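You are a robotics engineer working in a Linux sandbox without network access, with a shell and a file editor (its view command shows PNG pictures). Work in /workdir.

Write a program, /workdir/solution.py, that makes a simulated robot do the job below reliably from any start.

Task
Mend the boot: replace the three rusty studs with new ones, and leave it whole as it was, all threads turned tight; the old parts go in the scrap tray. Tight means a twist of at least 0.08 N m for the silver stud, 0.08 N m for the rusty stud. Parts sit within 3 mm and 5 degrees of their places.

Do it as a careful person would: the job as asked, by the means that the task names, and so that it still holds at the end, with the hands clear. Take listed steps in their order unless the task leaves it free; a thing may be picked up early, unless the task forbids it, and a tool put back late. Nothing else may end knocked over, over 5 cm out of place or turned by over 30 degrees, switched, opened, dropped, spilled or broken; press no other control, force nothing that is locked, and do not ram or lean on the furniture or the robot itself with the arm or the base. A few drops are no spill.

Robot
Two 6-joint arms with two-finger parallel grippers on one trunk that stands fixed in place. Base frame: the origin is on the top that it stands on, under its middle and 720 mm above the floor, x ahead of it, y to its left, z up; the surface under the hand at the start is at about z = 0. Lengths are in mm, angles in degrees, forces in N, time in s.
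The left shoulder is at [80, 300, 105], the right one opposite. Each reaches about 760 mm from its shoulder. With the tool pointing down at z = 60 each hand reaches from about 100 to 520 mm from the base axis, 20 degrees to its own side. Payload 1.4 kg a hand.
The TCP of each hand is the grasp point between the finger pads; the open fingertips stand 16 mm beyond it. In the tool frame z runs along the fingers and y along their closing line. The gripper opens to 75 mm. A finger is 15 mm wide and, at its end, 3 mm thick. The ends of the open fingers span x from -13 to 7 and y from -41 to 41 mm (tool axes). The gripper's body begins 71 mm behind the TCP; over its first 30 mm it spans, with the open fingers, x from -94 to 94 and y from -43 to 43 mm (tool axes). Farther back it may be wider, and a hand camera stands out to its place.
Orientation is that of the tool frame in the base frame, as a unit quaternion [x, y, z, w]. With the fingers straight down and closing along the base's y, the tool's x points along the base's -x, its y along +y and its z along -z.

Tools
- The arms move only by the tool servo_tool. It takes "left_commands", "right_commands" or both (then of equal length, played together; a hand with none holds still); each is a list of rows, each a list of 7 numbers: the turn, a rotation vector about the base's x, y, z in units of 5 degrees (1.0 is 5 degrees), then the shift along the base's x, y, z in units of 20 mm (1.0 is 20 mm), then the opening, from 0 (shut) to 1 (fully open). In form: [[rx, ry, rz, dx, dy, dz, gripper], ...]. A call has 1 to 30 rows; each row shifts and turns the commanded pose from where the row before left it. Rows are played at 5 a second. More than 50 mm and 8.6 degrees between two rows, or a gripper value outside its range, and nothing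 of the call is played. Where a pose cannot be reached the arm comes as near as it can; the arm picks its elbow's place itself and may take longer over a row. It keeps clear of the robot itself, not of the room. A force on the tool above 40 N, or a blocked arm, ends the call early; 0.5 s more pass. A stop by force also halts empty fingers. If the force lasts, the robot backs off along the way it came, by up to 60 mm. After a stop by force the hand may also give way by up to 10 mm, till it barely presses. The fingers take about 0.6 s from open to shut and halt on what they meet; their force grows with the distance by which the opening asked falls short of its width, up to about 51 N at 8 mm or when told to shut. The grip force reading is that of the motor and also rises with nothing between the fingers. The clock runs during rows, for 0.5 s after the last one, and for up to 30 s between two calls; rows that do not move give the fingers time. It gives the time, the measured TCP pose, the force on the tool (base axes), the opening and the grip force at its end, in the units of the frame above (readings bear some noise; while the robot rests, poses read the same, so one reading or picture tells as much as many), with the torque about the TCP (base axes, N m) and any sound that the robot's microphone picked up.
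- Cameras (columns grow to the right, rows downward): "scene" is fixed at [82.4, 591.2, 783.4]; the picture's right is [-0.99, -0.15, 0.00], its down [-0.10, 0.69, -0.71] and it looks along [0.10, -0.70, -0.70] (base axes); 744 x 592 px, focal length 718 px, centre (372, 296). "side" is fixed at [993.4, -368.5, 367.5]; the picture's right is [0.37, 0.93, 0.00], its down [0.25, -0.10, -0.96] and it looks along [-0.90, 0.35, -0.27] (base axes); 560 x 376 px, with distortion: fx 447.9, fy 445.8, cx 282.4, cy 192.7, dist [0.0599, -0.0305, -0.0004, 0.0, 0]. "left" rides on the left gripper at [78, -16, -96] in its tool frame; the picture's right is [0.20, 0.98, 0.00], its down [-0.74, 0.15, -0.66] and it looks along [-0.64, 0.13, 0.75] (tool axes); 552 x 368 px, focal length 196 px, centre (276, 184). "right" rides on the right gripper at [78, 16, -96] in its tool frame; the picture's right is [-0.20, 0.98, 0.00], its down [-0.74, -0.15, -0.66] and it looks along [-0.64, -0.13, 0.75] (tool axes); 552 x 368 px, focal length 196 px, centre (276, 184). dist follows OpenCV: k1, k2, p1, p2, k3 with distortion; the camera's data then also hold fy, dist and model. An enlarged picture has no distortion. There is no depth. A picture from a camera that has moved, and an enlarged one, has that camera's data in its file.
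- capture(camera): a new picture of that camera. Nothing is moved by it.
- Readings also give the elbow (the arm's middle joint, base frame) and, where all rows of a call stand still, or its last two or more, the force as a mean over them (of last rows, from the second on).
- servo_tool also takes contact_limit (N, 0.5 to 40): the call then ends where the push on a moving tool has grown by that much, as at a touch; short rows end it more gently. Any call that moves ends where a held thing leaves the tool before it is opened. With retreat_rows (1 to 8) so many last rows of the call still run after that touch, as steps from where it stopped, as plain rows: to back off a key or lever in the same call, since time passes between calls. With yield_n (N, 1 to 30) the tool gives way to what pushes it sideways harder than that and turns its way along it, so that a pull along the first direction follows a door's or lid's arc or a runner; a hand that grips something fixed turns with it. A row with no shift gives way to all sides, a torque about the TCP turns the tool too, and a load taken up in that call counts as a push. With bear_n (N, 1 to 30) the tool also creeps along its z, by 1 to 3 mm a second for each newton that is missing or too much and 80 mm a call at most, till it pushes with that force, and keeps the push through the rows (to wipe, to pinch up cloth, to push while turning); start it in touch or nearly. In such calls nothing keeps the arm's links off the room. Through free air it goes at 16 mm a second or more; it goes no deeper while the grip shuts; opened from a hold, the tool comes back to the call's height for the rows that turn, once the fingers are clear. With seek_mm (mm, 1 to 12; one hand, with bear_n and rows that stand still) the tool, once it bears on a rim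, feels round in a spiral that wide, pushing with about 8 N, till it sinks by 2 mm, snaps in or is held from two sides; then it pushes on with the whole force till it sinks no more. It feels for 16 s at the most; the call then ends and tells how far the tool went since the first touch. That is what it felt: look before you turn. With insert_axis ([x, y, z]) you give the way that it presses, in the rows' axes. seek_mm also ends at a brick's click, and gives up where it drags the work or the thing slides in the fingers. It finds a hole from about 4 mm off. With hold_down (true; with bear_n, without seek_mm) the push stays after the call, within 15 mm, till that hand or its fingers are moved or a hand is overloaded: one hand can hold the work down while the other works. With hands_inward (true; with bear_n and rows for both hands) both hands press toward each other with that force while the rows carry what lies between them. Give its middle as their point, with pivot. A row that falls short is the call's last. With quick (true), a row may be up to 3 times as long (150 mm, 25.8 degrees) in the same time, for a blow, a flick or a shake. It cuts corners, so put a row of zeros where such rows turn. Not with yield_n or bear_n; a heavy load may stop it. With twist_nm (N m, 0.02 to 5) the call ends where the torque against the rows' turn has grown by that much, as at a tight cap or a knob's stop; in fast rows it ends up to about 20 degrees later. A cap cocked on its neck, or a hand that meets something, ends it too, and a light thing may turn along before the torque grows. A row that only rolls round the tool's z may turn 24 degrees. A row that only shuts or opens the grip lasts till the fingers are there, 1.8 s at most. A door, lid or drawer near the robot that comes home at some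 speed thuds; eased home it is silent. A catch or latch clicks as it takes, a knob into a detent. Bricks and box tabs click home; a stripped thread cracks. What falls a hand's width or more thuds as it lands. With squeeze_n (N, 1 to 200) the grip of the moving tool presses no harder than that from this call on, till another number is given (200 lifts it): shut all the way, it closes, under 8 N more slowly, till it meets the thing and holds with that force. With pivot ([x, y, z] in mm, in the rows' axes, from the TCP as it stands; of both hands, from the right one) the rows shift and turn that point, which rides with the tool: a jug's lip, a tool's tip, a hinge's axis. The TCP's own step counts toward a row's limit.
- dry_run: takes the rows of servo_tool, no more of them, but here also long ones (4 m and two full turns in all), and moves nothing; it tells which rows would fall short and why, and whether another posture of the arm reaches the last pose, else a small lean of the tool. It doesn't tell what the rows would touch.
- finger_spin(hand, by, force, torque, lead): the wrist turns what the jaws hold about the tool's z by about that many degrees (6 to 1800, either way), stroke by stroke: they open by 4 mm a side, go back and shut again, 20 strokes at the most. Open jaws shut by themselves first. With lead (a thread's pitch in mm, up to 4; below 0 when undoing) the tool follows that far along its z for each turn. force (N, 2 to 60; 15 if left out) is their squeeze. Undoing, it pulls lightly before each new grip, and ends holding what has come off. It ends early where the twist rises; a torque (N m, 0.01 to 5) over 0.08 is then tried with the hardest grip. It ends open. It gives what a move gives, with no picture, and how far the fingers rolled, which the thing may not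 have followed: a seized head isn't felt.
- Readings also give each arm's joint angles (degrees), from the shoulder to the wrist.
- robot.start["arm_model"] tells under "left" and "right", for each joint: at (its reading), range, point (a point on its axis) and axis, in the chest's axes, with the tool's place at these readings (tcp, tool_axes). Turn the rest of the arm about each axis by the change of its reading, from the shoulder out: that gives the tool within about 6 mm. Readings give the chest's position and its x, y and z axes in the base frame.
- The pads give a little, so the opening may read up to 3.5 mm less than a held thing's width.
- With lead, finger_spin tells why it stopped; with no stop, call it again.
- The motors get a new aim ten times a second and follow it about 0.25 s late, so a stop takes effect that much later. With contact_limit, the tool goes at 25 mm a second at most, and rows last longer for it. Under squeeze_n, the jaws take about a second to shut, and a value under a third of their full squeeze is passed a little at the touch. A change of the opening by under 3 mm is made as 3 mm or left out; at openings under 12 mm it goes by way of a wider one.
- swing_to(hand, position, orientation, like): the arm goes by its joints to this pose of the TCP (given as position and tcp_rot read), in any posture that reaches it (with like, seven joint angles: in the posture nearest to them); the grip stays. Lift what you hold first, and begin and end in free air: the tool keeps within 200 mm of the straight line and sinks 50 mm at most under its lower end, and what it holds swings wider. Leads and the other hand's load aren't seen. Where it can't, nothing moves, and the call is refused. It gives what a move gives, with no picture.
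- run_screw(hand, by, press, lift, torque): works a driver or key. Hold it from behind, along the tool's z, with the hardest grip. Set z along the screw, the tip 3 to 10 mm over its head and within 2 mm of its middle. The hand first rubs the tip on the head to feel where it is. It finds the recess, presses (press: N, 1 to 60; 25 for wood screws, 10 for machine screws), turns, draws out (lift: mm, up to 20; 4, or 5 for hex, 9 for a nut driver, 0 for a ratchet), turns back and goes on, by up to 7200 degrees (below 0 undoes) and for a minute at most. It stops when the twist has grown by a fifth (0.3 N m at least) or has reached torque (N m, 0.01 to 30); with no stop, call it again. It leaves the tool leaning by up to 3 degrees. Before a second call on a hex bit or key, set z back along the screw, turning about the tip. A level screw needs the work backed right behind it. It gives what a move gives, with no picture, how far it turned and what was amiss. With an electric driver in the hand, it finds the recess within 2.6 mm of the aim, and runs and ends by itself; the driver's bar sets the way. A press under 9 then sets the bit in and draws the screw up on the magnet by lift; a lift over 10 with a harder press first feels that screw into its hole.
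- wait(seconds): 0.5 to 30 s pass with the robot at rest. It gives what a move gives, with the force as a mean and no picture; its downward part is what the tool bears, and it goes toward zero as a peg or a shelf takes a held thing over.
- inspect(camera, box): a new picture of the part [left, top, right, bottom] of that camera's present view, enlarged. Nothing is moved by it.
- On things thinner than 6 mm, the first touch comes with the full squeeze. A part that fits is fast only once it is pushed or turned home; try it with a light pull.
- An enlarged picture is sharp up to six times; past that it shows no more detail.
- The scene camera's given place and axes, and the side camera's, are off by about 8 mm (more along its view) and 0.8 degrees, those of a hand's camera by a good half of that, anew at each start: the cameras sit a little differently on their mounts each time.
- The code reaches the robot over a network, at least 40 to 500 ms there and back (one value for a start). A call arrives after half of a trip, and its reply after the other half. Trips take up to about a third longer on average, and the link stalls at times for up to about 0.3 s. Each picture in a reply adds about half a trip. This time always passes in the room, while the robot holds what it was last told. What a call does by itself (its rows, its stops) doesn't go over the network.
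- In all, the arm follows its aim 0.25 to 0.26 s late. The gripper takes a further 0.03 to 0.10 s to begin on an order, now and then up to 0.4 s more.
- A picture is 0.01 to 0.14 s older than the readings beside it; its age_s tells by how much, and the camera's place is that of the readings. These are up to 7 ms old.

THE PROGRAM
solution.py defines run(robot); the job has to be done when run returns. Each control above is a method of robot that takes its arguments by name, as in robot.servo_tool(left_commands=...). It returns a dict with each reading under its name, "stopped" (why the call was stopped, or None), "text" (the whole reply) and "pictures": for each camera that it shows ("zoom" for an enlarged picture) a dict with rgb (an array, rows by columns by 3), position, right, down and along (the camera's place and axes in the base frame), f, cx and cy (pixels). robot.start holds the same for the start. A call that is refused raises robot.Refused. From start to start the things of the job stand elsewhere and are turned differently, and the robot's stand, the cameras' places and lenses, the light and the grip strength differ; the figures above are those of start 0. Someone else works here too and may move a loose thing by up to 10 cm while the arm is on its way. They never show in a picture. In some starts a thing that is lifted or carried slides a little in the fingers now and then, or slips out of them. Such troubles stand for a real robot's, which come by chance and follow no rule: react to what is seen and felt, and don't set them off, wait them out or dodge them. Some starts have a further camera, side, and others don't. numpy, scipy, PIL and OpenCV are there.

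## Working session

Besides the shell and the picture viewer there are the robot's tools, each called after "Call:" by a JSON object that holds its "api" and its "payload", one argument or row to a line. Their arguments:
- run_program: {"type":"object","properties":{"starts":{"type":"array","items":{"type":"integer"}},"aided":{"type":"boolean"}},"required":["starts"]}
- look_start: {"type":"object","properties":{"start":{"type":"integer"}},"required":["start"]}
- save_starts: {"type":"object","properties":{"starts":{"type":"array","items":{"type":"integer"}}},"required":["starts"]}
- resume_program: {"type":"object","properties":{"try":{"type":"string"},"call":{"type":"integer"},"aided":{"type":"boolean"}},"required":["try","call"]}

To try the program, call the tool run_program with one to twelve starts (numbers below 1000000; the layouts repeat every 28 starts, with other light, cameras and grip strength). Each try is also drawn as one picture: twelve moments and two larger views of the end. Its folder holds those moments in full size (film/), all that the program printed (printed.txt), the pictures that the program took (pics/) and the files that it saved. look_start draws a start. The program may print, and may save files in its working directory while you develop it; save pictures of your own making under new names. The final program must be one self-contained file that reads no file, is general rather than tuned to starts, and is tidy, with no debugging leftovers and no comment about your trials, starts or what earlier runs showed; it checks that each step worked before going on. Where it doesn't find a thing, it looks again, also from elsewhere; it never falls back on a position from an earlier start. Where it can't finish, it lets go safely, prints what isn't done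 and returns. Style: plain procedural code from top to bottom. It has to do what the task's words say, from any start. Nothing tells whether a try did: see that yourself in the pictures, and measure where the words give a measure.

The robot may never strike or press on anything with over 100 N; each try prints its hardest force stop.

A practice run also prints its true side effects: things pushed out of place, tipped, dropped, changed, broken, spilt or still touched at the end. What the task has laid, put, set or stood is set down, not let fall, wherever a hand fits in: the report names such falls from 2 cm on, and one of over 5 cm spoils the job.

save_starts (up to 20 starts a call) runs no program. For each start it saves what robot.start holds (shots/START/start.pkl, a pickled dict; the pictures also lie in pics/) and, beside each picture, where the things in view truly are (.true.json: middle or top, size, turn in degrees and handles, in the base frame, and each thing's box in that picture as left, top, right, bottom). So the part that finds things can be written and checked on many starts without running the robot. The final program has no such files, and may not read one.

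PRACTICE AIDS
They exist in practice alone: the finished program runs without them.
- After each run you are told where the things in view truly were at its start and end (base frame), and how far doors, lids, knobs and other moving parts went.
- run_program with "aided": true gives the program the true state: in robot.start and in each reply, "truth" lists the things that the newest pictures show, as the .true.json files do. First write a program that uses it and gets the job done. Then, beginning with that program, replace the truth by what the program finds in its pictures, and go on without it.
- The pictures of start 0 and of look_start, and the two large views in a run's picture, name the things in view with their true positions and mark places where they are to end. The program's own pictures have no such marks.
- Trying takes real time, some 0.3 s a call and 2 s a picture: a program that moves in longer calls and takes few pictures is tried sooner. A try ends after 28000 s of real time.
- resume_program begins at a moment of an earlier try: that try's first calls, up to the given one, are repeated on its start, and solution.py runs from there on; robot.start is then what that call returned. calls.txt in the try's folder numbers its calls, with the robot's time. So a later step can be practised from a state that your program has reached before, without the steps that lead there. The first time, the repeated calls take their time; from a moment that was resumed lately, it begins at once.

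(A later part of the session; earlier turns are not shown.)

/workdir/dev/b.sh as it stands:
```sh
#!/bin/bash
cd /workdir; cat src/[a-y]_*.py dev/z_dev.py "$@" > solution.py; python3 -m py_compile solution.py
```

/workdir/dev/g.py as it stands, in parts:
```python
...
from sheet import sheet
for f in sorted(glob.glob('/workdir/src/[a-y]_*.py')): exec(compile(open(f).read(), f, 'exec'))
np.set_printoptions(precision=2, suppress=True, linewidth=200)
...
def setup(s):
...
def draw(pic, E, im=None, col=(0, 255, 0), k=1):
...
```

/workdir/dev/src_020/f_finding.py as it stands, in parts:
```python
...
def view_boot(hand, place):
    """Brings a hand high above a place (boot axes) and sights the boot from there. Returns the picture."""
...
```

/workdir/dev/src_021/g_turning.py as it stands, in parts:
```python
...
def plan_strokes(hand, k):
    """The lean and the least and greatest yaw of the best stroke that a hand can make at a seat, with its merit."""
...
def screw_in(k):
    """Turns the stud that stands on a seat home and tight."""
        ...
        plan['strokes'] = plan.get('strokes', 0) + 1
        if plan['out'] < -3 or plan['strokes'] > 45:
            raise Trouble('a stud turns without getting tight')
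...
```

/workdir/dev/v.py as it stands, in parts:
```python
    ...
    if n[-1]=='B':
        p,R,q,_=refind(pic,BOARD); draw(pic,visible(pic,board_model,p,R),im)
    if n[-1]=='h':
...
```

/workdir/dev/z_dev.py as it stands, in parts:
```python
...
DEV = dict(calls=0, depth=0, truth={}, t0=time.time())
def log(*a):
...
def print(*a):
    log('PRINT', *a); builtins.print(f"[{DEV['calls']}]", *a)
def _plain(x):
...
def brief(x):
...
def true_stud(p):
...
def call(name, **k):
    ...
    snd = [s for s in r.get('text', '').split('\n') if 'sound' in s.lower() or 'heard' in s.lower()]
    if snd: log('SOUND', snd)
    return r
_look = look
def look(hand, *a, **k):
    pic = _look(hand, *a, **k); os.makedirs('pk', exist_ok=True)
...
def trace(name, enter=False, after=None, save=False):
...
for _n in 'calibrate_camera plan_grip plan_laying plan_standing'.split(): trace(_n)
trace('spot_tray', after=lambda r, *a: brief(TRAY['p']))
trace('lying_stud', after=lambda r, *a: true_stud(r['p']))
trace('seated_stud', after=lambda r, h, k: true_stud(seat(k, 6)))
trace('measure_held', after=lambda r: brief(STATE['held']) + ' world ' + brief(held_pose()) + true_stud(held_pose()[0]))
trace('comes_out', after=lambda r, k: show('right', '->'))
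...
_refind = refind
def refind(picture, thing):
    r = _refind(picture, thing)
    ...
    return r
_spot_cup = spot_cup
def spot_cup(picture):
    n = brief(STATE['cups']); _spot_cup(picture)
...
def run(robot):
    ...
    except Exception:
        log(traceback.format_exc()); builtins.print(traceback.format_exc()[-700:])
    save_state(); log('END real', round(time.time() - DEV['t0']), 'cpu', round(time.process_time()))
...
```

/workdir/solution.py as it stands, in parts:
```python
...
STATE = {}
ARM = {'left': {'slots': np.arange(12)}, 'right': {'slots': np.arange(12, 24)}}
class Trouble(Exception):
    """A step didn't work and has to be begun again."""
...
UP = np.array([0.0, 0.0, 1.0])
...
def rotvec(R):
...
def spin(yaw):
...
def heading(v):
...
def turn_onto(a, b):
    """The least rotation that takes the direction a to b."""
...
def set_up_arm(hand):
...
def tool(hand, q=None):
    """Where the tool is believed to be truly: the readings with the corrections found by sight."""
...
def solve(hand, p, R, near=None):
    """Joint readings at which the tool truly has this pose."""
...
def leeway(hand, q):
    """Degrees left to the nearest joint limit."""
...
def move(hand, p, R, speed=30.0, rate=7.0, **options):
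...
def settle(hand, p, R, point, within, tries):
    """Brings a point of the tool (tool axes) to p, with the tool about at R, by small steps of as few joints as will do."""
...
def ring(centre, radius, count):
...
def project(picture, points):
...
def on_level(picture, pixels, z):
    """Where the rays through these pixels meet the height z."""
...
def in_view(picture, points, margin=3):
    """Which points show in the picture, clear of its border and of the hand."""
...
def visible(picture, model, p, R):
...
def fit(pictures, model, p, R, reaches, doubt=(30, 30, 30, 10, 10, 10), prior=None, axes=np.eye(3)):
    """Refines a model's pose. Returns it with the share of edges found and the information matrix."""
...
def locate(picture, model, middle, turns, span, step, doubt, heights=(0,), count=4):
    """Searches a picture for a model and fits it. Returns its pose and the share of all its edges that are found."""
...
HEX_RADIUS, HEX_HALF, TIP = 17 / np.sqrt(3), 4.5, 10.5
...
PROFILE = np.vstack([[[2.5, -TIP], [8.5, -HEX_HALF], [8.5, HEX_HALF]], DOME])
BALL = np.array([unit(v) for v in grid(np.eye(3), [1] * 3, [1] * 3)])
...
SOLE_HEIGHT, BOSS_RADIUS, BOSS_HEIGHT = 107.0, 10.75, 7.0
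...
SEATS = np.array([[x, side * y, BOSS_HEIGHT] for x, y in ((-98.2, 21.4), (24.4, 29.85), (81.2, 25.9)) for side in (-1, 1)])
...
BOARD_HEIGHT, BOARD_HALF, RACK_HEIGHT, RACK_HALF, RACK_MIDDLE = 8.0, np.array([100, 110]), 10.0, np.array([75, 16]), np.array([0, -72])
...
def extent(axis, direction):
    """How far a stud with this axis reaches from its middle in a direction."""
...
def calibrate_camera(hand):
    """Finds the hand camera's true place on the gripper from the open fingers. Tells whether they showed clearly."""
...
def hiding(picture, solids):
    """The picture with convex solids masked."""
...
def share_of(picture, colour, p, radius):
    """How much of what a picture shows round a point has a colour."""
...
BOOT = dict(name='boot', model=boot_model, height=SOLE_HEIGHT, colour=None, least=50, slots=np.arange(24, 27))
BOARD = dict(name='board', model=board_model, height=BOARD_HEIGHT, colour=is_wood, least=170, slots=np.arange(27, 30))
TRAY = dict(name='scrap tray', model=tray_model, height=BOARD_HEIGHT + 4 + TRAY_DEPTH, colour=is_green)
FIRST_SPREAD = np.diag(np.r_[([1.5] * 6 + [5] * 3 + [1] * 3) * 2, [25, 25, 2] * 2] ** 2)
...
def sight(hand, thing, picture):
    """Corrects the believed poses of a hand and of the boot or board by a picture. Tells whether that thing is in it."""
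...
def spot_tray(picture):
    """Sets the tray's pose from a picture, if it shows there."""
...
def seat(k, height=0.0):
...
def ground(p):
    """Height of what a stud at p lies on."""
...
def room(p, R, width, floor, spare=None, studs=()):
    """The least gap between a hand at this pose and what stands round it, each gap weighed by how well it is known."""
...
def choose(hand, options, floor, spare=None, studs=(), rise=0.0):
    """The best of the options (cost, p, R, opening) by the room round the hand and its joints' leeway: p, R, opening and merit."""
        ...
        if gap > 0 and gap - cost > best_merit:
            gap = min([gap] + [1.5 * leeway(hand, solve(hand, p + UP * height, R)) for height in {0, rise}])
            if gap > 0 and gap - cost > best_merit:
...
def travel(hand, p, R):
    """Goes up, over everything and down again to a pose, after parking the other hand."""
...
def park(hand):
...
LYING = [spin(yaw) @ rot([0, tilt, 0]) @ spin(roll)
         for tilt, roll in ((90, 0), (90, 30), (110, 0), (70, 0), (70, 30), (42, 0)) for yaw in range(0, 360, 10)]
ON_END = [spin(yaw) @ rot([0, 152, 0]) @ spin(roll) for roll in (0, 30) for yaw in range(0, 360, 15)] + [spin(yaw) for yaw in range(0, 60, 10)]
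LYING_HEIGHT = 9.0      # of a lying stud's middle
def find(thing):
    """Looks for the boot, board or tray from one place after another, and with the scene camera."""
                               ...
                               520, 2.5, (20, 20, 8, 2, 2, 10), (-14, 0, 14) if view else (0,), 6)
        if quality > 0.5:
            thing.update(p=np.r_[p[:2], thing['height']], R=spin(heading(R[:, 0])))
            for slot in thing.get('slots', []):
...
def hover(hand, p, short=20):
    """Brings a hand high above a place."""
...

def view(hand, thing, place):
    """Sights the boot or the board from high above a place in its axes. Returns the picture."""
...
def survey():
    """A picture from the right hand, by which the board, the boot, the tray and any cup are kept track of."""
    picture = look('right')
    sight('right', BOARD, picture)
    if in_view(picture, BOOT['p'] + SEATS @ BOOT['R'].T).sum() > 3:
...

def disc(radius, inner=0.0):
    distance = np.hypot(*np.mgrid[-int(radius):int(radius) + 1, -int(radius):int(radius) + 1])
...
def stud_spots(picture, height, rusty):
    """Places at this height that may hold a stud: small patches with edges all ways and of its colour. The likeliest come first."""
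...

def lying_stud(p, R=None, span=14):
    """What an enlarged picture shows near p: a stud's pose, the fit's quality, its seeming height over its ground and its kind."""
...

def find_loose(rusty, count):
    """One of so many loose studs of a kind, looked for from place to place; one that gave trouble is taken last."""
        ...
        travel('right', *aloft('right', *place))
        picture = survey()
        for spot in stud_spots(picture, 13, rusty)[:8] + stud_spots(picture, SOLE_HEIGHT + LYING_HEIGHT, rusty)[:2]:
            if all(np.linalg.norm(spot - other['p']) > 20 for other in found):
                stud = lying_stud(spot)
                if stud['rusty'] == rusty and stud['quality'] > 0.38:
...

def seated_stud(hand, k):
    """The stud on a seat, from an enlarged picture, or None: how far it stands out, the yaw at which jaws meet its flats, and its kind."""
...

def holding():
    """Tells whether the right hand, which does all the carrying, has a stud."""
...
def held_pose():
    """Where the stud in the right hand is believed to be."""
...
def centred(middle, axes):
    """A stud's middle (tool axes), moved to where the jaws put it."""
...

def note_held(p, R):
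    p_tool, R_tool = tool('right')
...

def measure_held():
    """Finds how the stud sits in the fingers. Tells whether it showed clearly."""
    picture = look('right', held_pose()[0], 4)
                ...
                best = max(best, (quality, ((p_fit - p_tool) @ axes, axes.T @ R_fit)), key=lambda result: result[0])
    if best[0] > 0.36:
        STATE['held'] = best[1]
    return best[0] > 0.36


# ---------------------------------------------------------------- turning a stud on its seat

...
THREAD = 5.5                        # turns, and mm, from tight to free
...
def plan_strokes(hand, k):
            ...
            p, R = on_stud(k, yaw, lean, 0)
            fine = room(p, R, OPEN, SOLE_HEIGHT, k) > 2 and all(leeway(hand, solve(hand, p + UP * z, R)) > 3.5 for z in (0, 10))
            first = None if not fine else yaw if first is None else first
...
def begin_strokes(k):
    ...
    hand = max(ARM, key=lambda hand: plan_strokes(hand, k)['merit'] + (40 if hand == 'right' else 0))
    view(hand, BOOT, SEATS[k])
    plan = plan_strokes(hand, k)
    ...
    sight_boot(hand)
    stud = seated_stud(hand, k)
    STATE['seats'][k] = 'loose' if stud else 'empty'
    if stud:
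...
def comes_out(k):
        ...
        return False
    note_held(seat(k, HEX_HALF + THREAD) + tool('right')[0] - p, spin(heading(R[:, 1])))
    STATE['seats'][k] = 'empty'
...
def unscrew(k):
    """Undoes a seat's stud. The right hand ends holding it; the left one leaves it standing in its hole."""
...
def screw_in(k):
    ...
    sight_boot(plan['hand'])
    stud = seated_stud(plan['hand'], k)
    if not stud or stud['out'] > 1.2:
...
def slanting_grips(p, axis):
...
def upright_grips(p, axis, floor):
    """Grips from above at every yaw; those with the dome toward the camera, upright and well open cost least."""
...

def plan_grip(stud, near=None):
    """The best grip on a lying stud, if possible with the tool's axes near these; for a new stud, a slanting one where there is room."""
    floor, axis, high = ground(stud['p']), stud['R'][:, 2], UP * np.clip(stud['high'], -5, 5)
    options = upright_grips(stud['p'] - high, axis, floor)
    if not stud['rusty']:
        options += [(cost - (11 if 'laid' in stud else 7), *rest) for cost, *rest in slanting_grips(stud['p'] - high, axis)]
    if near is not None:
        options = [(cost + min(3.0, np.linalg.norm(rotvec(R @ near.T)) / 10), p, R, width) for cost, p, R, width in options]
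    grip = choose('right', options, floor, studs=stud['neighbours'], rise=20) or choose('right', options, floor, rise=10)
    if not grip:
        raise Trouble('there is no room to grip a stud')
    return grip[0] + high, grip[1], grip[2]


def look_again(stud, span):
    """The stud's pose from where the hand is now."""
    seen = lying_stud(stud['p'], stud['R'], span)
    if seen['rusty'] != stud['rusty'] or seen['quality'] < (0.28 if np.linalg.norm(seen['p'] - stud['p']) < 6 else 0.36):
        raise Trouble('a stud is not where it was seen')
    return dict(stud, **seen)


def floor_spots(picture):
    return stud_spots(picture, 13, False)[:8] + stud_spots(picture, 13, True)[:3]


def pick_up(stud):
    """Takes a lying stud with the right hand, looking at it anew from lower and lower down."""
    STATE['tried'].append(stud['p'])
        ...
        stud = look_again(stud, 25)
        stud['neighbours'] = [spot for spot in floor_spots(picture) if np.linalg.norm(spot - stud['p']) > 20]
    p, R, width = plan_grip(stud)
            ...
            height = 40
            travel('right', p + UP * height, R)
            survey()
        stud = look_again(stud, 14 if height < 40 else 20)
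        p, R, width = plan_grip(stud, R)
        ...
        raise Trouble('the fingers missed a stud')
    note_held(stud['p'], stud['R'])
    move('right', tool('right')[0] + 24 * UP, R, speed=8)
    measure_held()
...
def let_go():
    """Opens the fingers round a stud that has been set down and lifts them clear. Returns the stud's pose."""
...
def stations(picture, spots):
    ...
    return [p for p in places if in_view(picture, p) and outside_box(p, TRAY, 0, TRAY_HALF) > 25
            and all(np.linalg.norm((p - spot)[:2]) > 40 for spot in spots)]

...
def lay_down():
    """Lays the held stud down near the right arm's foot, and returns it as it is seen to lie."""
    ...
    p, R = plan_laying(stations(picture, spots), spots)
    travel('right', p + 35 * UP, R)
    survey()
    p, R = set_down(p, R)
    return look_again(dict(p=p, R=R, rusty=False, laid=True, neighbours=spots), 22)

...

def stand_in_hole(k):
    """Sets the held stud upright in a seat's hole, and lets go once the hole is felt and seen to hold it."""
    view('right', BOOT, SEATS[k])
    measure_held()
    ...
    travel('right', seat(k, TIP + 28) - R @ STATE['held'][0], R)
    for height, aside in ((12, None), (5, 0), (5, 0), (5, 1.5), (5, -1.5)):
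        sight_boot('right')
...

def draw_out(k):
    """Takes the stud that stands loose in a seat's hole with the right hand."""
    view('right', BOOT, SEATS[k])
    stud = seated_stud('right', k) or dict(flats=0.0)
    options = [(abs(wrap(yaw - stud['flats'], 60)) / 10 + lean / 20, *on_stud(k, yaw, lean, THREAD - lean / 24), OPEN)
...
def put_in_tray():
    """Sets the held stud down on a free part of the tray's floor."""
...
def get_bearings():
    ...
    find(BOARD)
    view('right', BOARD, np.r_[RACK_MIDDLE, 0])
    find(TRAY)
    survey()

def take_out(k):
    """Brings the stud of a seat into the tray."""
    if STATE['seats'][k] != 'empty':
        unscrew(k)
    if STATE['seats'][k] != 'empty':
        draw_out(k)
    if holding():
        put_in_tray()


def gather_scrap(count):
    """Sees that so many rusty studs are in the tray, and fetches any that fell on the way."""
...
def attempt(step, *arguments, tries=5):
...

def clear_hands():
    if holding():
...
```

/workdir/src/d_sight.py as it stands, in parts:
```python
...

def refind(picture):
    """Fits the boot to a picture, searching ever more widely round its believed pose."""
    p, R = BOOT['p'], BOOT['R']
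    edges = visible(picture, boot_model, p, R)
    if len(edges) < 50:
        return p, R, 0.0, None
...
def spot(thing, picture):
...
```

```bash
cd /workdir && cat > dev/ed.py <<'EOF'
def sub(f, a, b, n=1):
    s = open(f).read(); assert s.count(a) >= 1, (f, a); open(f, 'w').write(s.replace(a, b) if n == 0 else s.replace(a, b, n))
def cut(f, a, b, new):
    s = open(f).read(); i = s.index(a); j = s.index(b, i) if b else len(s); open(f, 'w').write(s[:i] + new + s[j:])
A, B, C, D, E, F, G, H, I = ['/workdir/src/' + n + '.py' for n in 'a_arm b_edges c_models d_sight e_ways f_finding g_turning h_carrying i_job'.split()]
EOF
cd dev; python3 - <<'EOF'
from ed import *
cut(D, "    if quality > 0.5:\n        p = on_level", "def spot_cup", '''    if quality < (0.36 if np.linalg.norm(p - thing['p']) < 25 else 0.5):
        return False
    p = on_level(picture, project(picture, p), thing['height'] + np.clip(p[2] - thing['height'], -8, 6))
    thing.update(p=np.r_[p[:2], thing['height']], R=spin(heading(R[:, 0])))
    return True


''')
cut(F, "def view(hand, thing, place):", "def disc(", '''def view_boot(hand, k):
    """Sights the boot from high above a seat. Returns the picture."""
    for _ in range(4):
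        hover(hand, seat(k))
        picture = look(hand)
        if not sight(hand, picture):
            park(hand)
            find(BOOT)
        elif np.linalg.norm((seat(k) - tool(hand)[0])[:2]) < 60:
            return picture
    raise Trouble('the boot is not where it was seen')


def sight_boot(hand, close_up=None):
    """Sights the boot from close by, where it has to be about as believed."""
    before = tool(hand)[0] - BOOT['p']
    if not sight(hand, look(hand), close_up) or np.linalg.norm(tool(hand)[0] - BOOT['p'] - before) > 20:
        raise Trouble('the boot is not where it was seen')


def survey():
    """A picture from the right hand, high up, by which the board, the tray and any cup are kept track of."""
    picture = look('right')
    if in_view(picture, BOOT['p'] + SEATS @ BOOT['R'].T).sum() > 3:
        sight('right', picture)
    spot(BOARD, picture)
    spot(TRAY, picture)
    spot_cup(picture)
    return picture


''')
cut(F, "def lying_stud(", "def find_loose", '''def lying_stud(p, R=None, span=14, drift=np.zeros(3)):
    """What an enlarged picture shows near p, where things seem shifted by drift: a stud's pose, the fit's quality,
    its seeming height over its ground and its kind."""
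    picture = look('right', p, np.clip(np.linalg.norm(p - tool('right')[0]) / 40 + 2.5, 3, 6))
    picture = hiding(picture, [seat(k, 8) + 13 * BALL for k, state in enumerate(STATE['seats']) if state != 'empty'])
    middle, best = np.r_[p[:2], ground(p - drift) + LYING_HEIGHT + drift[2]], dict(p=p, quality=0.0, rusty=None)
    for turns, height in ([] if R is None else [([R], 0)]) + [(LYING, 0), (ON_END, 3), (LYING, -8), (LYING, 8)]:
        if best['quality'] < 0.48 and (height == 0 or best['quality'] > 0.22):
            p, R, quality = locate(picture, stud_model, middle, turns, span, 0.5, (10, 10, 5, 15, 15, 15), (height,), 8)
            high = p[2] - extent(R[:, 2], -UP) - ground(p - drift)
            quality -= 0.01 * max(0.0, abs(high - drift[2]) - 7)
            if quality > best['quality']:
                best = dict(p=p, R=R, quality=quality, high=high, rusty=share_of(picture, is_rust, p, 5) > 0.3)
    return best


''')
sub(F, "        for spot in stud_spots(picture, 13, rusty)[:8] + stud_spots(picture, SOLE_HEIGHT + LYING_HEIGHT, rusty)[:2]:\n            if all(np.linalg.norm(spot - other['p']) > 20 for other in found):\n                stud = lying_stud(spot)",
       "        for p in stud_spots(picture, 13, rusty)[:8] + stud_spots(picture, SOLE_HEIGHT + LYING_HEIGHT, rusty)[:2]:\n            if all(np.linalg.norm(p - other['p']) > 20 for other in found):\n                stud = lying_stud(p)")
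cut(F, "def seated_stud(", "def holding", '''def seated_stud(hand, k, out):
    """The stud on a seat, from an enlarged picture: how far it stands out (as given, unless it shows clearly) and the yaw
    at which jaws meet its flats. None if the seat's brass lies bare."""
    picture = look(hand, seat(k, 8), 4)
    fits = [fit([picture], stud_model, seat(k, HEX_HALF + height), spin(yaw), [8, 5, 3, 2, 2], (0.4, 0.4, 4, 0.5, 0.5, 15))
            for height in (0, 2.6, 5.2) for yaw in range(0, 60, 15)]
    p, R, quality, _ = max(fits, key=lambda result: result[2])
    if quality > 0.33 or share_of(picture, is_tan, seat(k), 4) < 0.15:
        return dict(out=p[2] - seat(k, HEX_HALF)[2] if quality > 0.33 else out, flats=heading(R[:, 0]) + 30)


''')
sub(F, '''    """Finds how the stud sits in the fingers. Tells whether it showed clearly."""''', '''    """Finds how the stud sits in the fingers. If it showed clearly, returns the picture with the stud masked."""''')
cut(F, "    if best[0] > 0.36:\n        STATE['held']", None, '''    if best[0] > 0.36:
        STATE['held'] = best[1]
        p, R = held_pose()
        rings = np.array([ring(UP * z, radius + 0.8, 12)[:, :3] for radius, z in np.r_[PROFILE[:1], [[2.5, 0]], PROFILE[1:] + [1.3, 0]]])
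        return hiding(picture, [p + part.reshape(-1, 3) @ R.T for part in (rings[:2], rings[2:])])
''')

sub(G, "> 3.5 for z in (0, 10))", "> 2.4 for z in (0, 10))")
sub(G, "    view(hand, BOOT, SEATS[k])", "    view_boot(hand, k)")
sub(G, "    stud = seated_stud(hand, k)\n    STATE['seats'][k] = 'loose'", "    stud = seated_stud(hand, k, THREAD / 2 if STATE['seats'][k] == 'loose' else 0.0)\n    STATE['seats'][k] = 'loose'")
sub(G, "    stud = seated_stud(plan['hand'], k)", "    stud = seated_stud(plan['hand'], k, 0.0)")
sub(E, "[1.5 * leeway(hand, solve(hand, p + UP * height, R)) for", "[1.5 * leeway(hand, solve(hand, p + UP * height, R)) + 0.5 for")

cut(H, "def plan_grip(", "def floor_spots", '''def plan_grip(stud, near=None):
    """The best grip on a lying stud, if possible with the tool's axes near these; for a new stud, a slanting one where there is room."""
    p, axis = stud['p'] - stud['drift'], stud['R'][:, 2]
    floor = ground(p)
    options = upright_grips(p, axis, floor)
    if not stud['rusty']:
        options += [(cost - (11 if 'laid' in stud else 7), *rest) for cost, *rest in slanting_grips(p, axis)]
    if near is not None:
        options = [(cost + min(3.0, np.linalg.norm(rotvec(R @ near.T)) / 10), p, R, width) for cost, p, R, width in options]
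    grip = choose('right', options, floor, studs=stud['neighbours'], rise=20) or choose('right', options, floor, rise=10)
    if not grip:
        raise Trouble('there is no room to grip a stud')
    return grip[0] + stud['drift'], grip[1], grip[2]


def look_again(stud, span):
    """The stud as seen from where the hand is now. A slight change of its place is put down to the arm's errors, as drift."""
    drift = stud.get('drift', np.zeros(3))
    seen = lying_stud(stud['p'], stud['R'], span, drift)
    change = seen['p'] - stud['p']
    if seen['rusty'] != stud['rusty'] or seen['quality'] < (0.28 if np.linalg.norm(change) < 6 else 0.36):
        raise Trouble('a stud is not where it was seen')
    if 'drift' in stud and np.linalg.norm(change[:2]) < 10:
        drift = drift + change
    return dict(stud, **seen, drift=np.r_[drift[:2], np.clip(seen['high'], -12, 12)])


''')
sub(H, "[spot for spot in floor_spots(picture) if np.linalg.norm(spot - stud['p']) > 20]", "[p for p in floor_spots(picture) if np.linalg.norm(p - stud['p']) > 20]")
sub(H, "            travel('right', p + UP * height, R)\n            survey()\n", "            travel('right', p + UP * height, R)\n")
sub(H, "    note_held(stud['p'], stud['R'])\n", "    note_held(stud['p'], stud['R'], stud['rusty'])\n")
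sub(H, "all(np.linalg.norm((p - spot)[:2]) > 40 for spot in spots)", "all(np.linalg.norm((p - other)[:2]) > 40 for other in spots)")
sub(H, "    travel('right', p + 35 * UP, R)\n    survey()\n", "    travel('right', p + 35 * UP, R)\n")
sub(H, "dict(p=p, R=R, rusty=False, laid=True", "dict(p=p, R=R, rusty=STATE['held rusty'], laid=True")
sub(H, "    view('right', BOOT, SEATS[k])", "    view_boot('right', k)", 0)
cut(H, "    for height, aside in ((12, None)", "def draw_out", '''    for height in (12, 5, 5, 5, 5):
        tip = sight_tip()
        R = turn_onto(held_pose()[1][:, 2], UP) @ tool('right')[1]
        if R[2, 2] > -0.52:
            raise Trouble('the stud has turned in the fingers')
        move('right', seat(k, height) - R @ tip, R, speed=8)
        if height > 5:
            continue
        tip, along, ends = sight_tip(), np.cross(R[:, 1], UP), []
        settle('right', seat(k, 2.5), R, tip, 1.0, 3)
        for shift in (0, 4, -5, 5):
            move('right', seat(k, -2.5) + shift * along - R @ tip, R, speed=2.5, free=False)
            ends.append(tool('right')[0])
        move('right', (ends[-1] + ends[-2]) / 2 - 1.5 * UP, R, free=False)
        tip = sight_tip()
        error = tool('right')[0] + tool('right')[1] @ tip - seat(k)
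        if np.linalg.norm(ends[-1] - ends[-2]) < 4 and abs(error @ R[:, 1]) < 1.2 and abs(error @ along) < 3 and error[2] < 1.5:
            STATE['seats'][k] = 'loose'
            let_go()
            return
        move('right', seat(k, 6) - R @ tip, R, speed=8)
    raise Trouble('the stud did not find its hole')


''')
sub(H, "def stand_in_hole(k):", '''def sight_tip():
    """Sights the held stud and the boot under it. Returns the place of the stud's tip in tool axes."""
    close_up = measure_held()
    if not close_up:
        raise Trouble('the stud in the fingers is not seen clearly')
    sight_boot('right', close_up)
    middle, axes = STATE['held']
    return middle - TIP * axes[:, 2]


def stand_in_hole(k):''')
sub(H, "seated_stud('right', k) or", "seated_stud('right', k, THREAD) or")
sub(H, "        picture = survey()\n        if not spot_tray(picture):", "        picture = look('right')\n        if not spot(TRAY, picture):")
sub(G, "spin(heading(R[:, 1])))", "spin(heading(R[:, 1])), True)")
cut(F, "def note_held(", "def measure_held", '''def note_held(p, R, rusty):
    p_tool, R_tool = tool('right')
    STATE['held'], STATE['held rusty'] = (centred((p - p_tool) @ R_tool, R_tool.T @ R), R_tool.T @ R), rusty


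''')
sub(I, "view('right', BOOT, SEATS[k])", "view_boot('right', k)")
sub(I, "    view('right', BOARD, np.r_[RACK_MIDDLE, 0])\n", "")
cut(I, "def take_out(k):", "def gather_scrap", '''def take_out(k):
    """Brings the stud of a seat into the tray."""
    if STATE['seats'][k] != 'empty':
        unscrew(k)
    if STATE['seats'][k] != 'empty':
        draw_out(k)
    if holding():
        put_in_tray()


''')
cut(I, "def clear_hands():", None, '''def free_hand():
    if holding():
        lay_down()


def clear_hands():
    for hand in ARM:
        if not ARM[hand]['parked']:
            park(hand)


def mend():
    """Does as much of the job as can be done. Returns what is left undone."""
    if not attempt(get_bearings):
        return ['the boot, the board or the tray was not found']
    worn, emptied = [k for k, state in enumerate(STATE['seats']) if state == 'rusty'], []
    for k in worn:
        if attempt(free_hand):
            attempt(take_out, k)
        if STATE['seats'][k] == 'empty':
            emptied.append(k)
            attempt(gather_scrap, len(emptied), tries=3)
    for k in emptied:
        if attempt(free_hand):
            attempt(put_in, k, tries=8)
    undone = [f'seat {k + 1} has no tight new stud' for k in worn if STATE['seats'][k] != 'silver']
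    if not (attempt(free_hand) and attempt(gather_scrap, len(emptied), tries=2)):
        undone.append('a rusty stud is not in the tray')
    return undone


def run(robot):
    STATE.update(robot=robot, reading=robot.start, seats=['unknown'] * len(SEATS), spread=FIRST_SPREAD.copy(), held=None, cups=[], tried=[])
    for hand in ARM:
        set_up_arm(hand)
        calibrate_camera(hand)
    undone = mend()
    attempt(free_hand)
    attempt(clear_hands)
    print('Not done: ' + '; '.join(undone) if undone else 'The boot is mended.')
''')
Z='/workdir/dev/z_dev.py'
sub(Z, "    log('PRINT', *a); builtins.print(f\"[{DEV['calls']}]\", *a)", """    log('PRINT', *a); DEV['troubles'] = DEV.get('troubles', 0) + 1
    if str(a[0]).startswith(('Not done', 'The boot is')): builtins.print(f"[{DEV['calls']}] troubles {DEV['troubles'] - 1}:", *a)
    elif DEV['troubles'] > 9: raise RuntimeError('too many troubles')""")
sub(Z, "    if snd: log('SOUND', snd)", """    if snd: log('SOUND', snd)
    odd = [s[:200] for s in r.get('text', '').split('\\n') if 'reach' in s or 'blocked' in s]
    if odd and name == 'servo_tool': log('ODD', odd)""")
sub(Z, "trace('spot_tray', after=lambda r, *a: brief(TRAY['p']))", "trace('spot', after=lambda r, t, pic: brief(t['p']))")
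sub(Z, "after=lambda r, h, k: true_stud(seat(k, 6)))\ntrace('measure_held'", "after=lambda r, h, k, o: true_stud(seat(k, 6)))\ntrace('measure_held'")
cut(Z, "def refind(picture, thing):", "_spot_cup =", """def refind(picture):
    r = _refind(picture)
    if r[3] is not None: log('refind q%.2f' % r[2], 'd', brief(r[0] - BOOT['p']), brief(rotvec(r[1] @ BOOT['R'].T)))
    return r
""")
sub(Z, "builtins.print(traceback.format_exc()[-700:])", "builtins.print(DEV['calls'], traceback.format_exc()[-200:])")
sub('/workdir/dev/v.py', "p,R,q,_=refind(pic,BOARD); draw(pic,visible(pic,board_model,p,R),im)", "spot(BOARD,pic); spot(TRAY,pic); draw(pic,visible(pic,board_model,BOARD['p'],BOARD['R']),im); draw(pic,visible(pic,tray_model,TRAY['p'],TRAY['R']),im,(0,0,255))")
EOF
cd ..; dev/b.sh && python3 -m pyflakes solution.py 2>&1 | head; grep -n "spot\b\|is_wood\|view(" src/*.py | grep -v "in_view\|top_view" | cut -c1-170; cat dev/t32.py
```

```text
python3.13: No module named pyflakes
src/d_sight.py:172:def spot(thing, picture):
src/f_finding.py:59:    spot(BOARD, picture)
src/f_finding.py:60:    spot(TRAY, picture)
src/h_carrying.py:263:        if not spot(TRAY, picture):
from g import *
G=plan_grip.__globals__
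for s in range(int(sys.argv[1]),28,int(sys.argv[2])):
    T=setup(s); t0=time.time(); out=[]
    if s in (25,26): BOARD.update(p=np.array([345,-478 if s==25 else -430,8.]),R=spin(-90)); TRAY.update(p=BOARD['p']+[40,0,22],R=spin(-90))
    STATE['cups']=[np.r_[t['centre'][:2],95.] for t in T if 'cup' in t['name']]
    loose=[t for t in T if t['name']=='silver stud' and t['centre'][2]<60]
    STATE['seats']=['empty','silver','silver','empty','empty','silver']
    G['in_view']=lambda *a: True
    for t in loose:
        R=spin(t['yaw'])@rot([0,t['tilt'],0]); nb=[np.array(u['centre'],float) for u in loose if u is not t]
        p=np.array(t['centre'],float)-1.8*R[:,2]; p[2]=ground(p)+extent(R[:,2],-UP)
        st=dict(p=p,R=R,rusty=False,high=0,neighbours=nb); o=f"t{t['tilt']:.0f}"
        try:
            for i in range(4):
                p,Rg,w=plan_grip(st); lean=np.degrees(np.arccos(np.clip(-Rg[2,2],-1,1))); STATE['held']=(centred((st['p']-p)@Rg,Rg.T@st['R']),Rg.T@st['R'])
                o+=f" L{lean:.0f}a{heading(STATE['held'][1][:,2]):.0f}"
                ok=[plan_standing(k) is not None for k in (0,3,4)]
                if any(ok): o+=' '+''.join('Y' if v else '-' for v in ok); break
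                p2,R2=plan_laying(stations(None,nb),nb); h=STATE['held']; Rs=R2@h[1]; Rs=turn_onto(Rs[:,2],Rs[:,2]*[1,1,0])@Rs; p=p2+R2@h[0]; p[2]=ground(p)+8.5
                st=dict(p=p,R=Rs,rusty=False,high=0,neighbours=nb,laid=True); o+=f" >{np.round(p).astype(int).tolist()}".replace(', ',',')
        except Trouble as e: o+=str(e)
        out.append(o)
    print(s,' | '.join(out),round(time.time()-t0),flush=True)
```

```bash
cd /workdir/dev; sed -i 's/high=0,/drift=np.zeros(3),/g' t32.py; cat > t45.py <<'EOF'
from g import *
for s in range(28):
    T=setup(s); o=[]
    for k in (0,3,4):
        P={h:plan_strokes(h,k) for h in ARM}; h=max(P,key=lambda h:P[h]['merit']+(40 if h=='right' else 0)); p=P[h]
        o.append(f"{h[0]}{p.get('lean')}/{p.get('greatest',0)-p.get('least',0):.0f}")
    print(s,*o,end=' | ')
EOF
(python3 t32.py 0 2 > /tmp/a.txt; ) & (python3 t32.py 1 2 > /tmp/b.txt; python3 t45.py); wait; echo; cat /tmp/a.txt /tmp/b.txt | grep -c YYY; cat /tmp/a.txt /tmp/b.txt | tr '|' '\n' | grep -v YYY | head
```

```text
0 l6/200 r0/240 r0/240 | 1 l6/220 r0/240 r0/210 | 2 l6/220 r6/200 r0/240 | 3 l6/200 l0/240 r0/240 | 4 l6/220 r6/200 r0/240 | 5 l0/120 r6/200 r0/240 | 6 l6/220 l6/220 r0/240 | 7 l6/200 r6/180 r0/240 | 8 l0/180 l6/220 r0/240 | 9 l6/220 l6/220 r0/240 | 10 l6/220 r6/200 r0/240 | 11 l6/140 l0/240 r0/240 | 12 l6/220 r12/120 r0/240 | 13 l6/200 r0/240 r0/240 | 14 l6/220 r0/240 r6/170 | 15 l6/200 r6/200 r0/240 | 16 l6/220 r6/220 r0/240 | 17 r6/90 r0/240 r0/240 | 18 l6/180 r6/220 r0/80 | 19 l6/220 r0/240 r20/160 | 20 l6/220 r6/200 r0/240 | 21 l6/180 r6/220 r0/180 | 22 l6/240 r6/200 r0/240 | 23 l6/220 r6/220 r0/240 | 24 l6/220 r0/240 r0/240 | 25 r6/200 r0/240 r0/240 | 26 r6/140 r0/240 r0/240 | 27 l6/200 r0/240 r6/180 | 
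28
```

```bash
cd /workdir; sed -i "s/plan\['strokes'\] > 45/plan['strokes'] > 70/" src/g_turning.py; dev/b.sh
```

```text
(no output)
```

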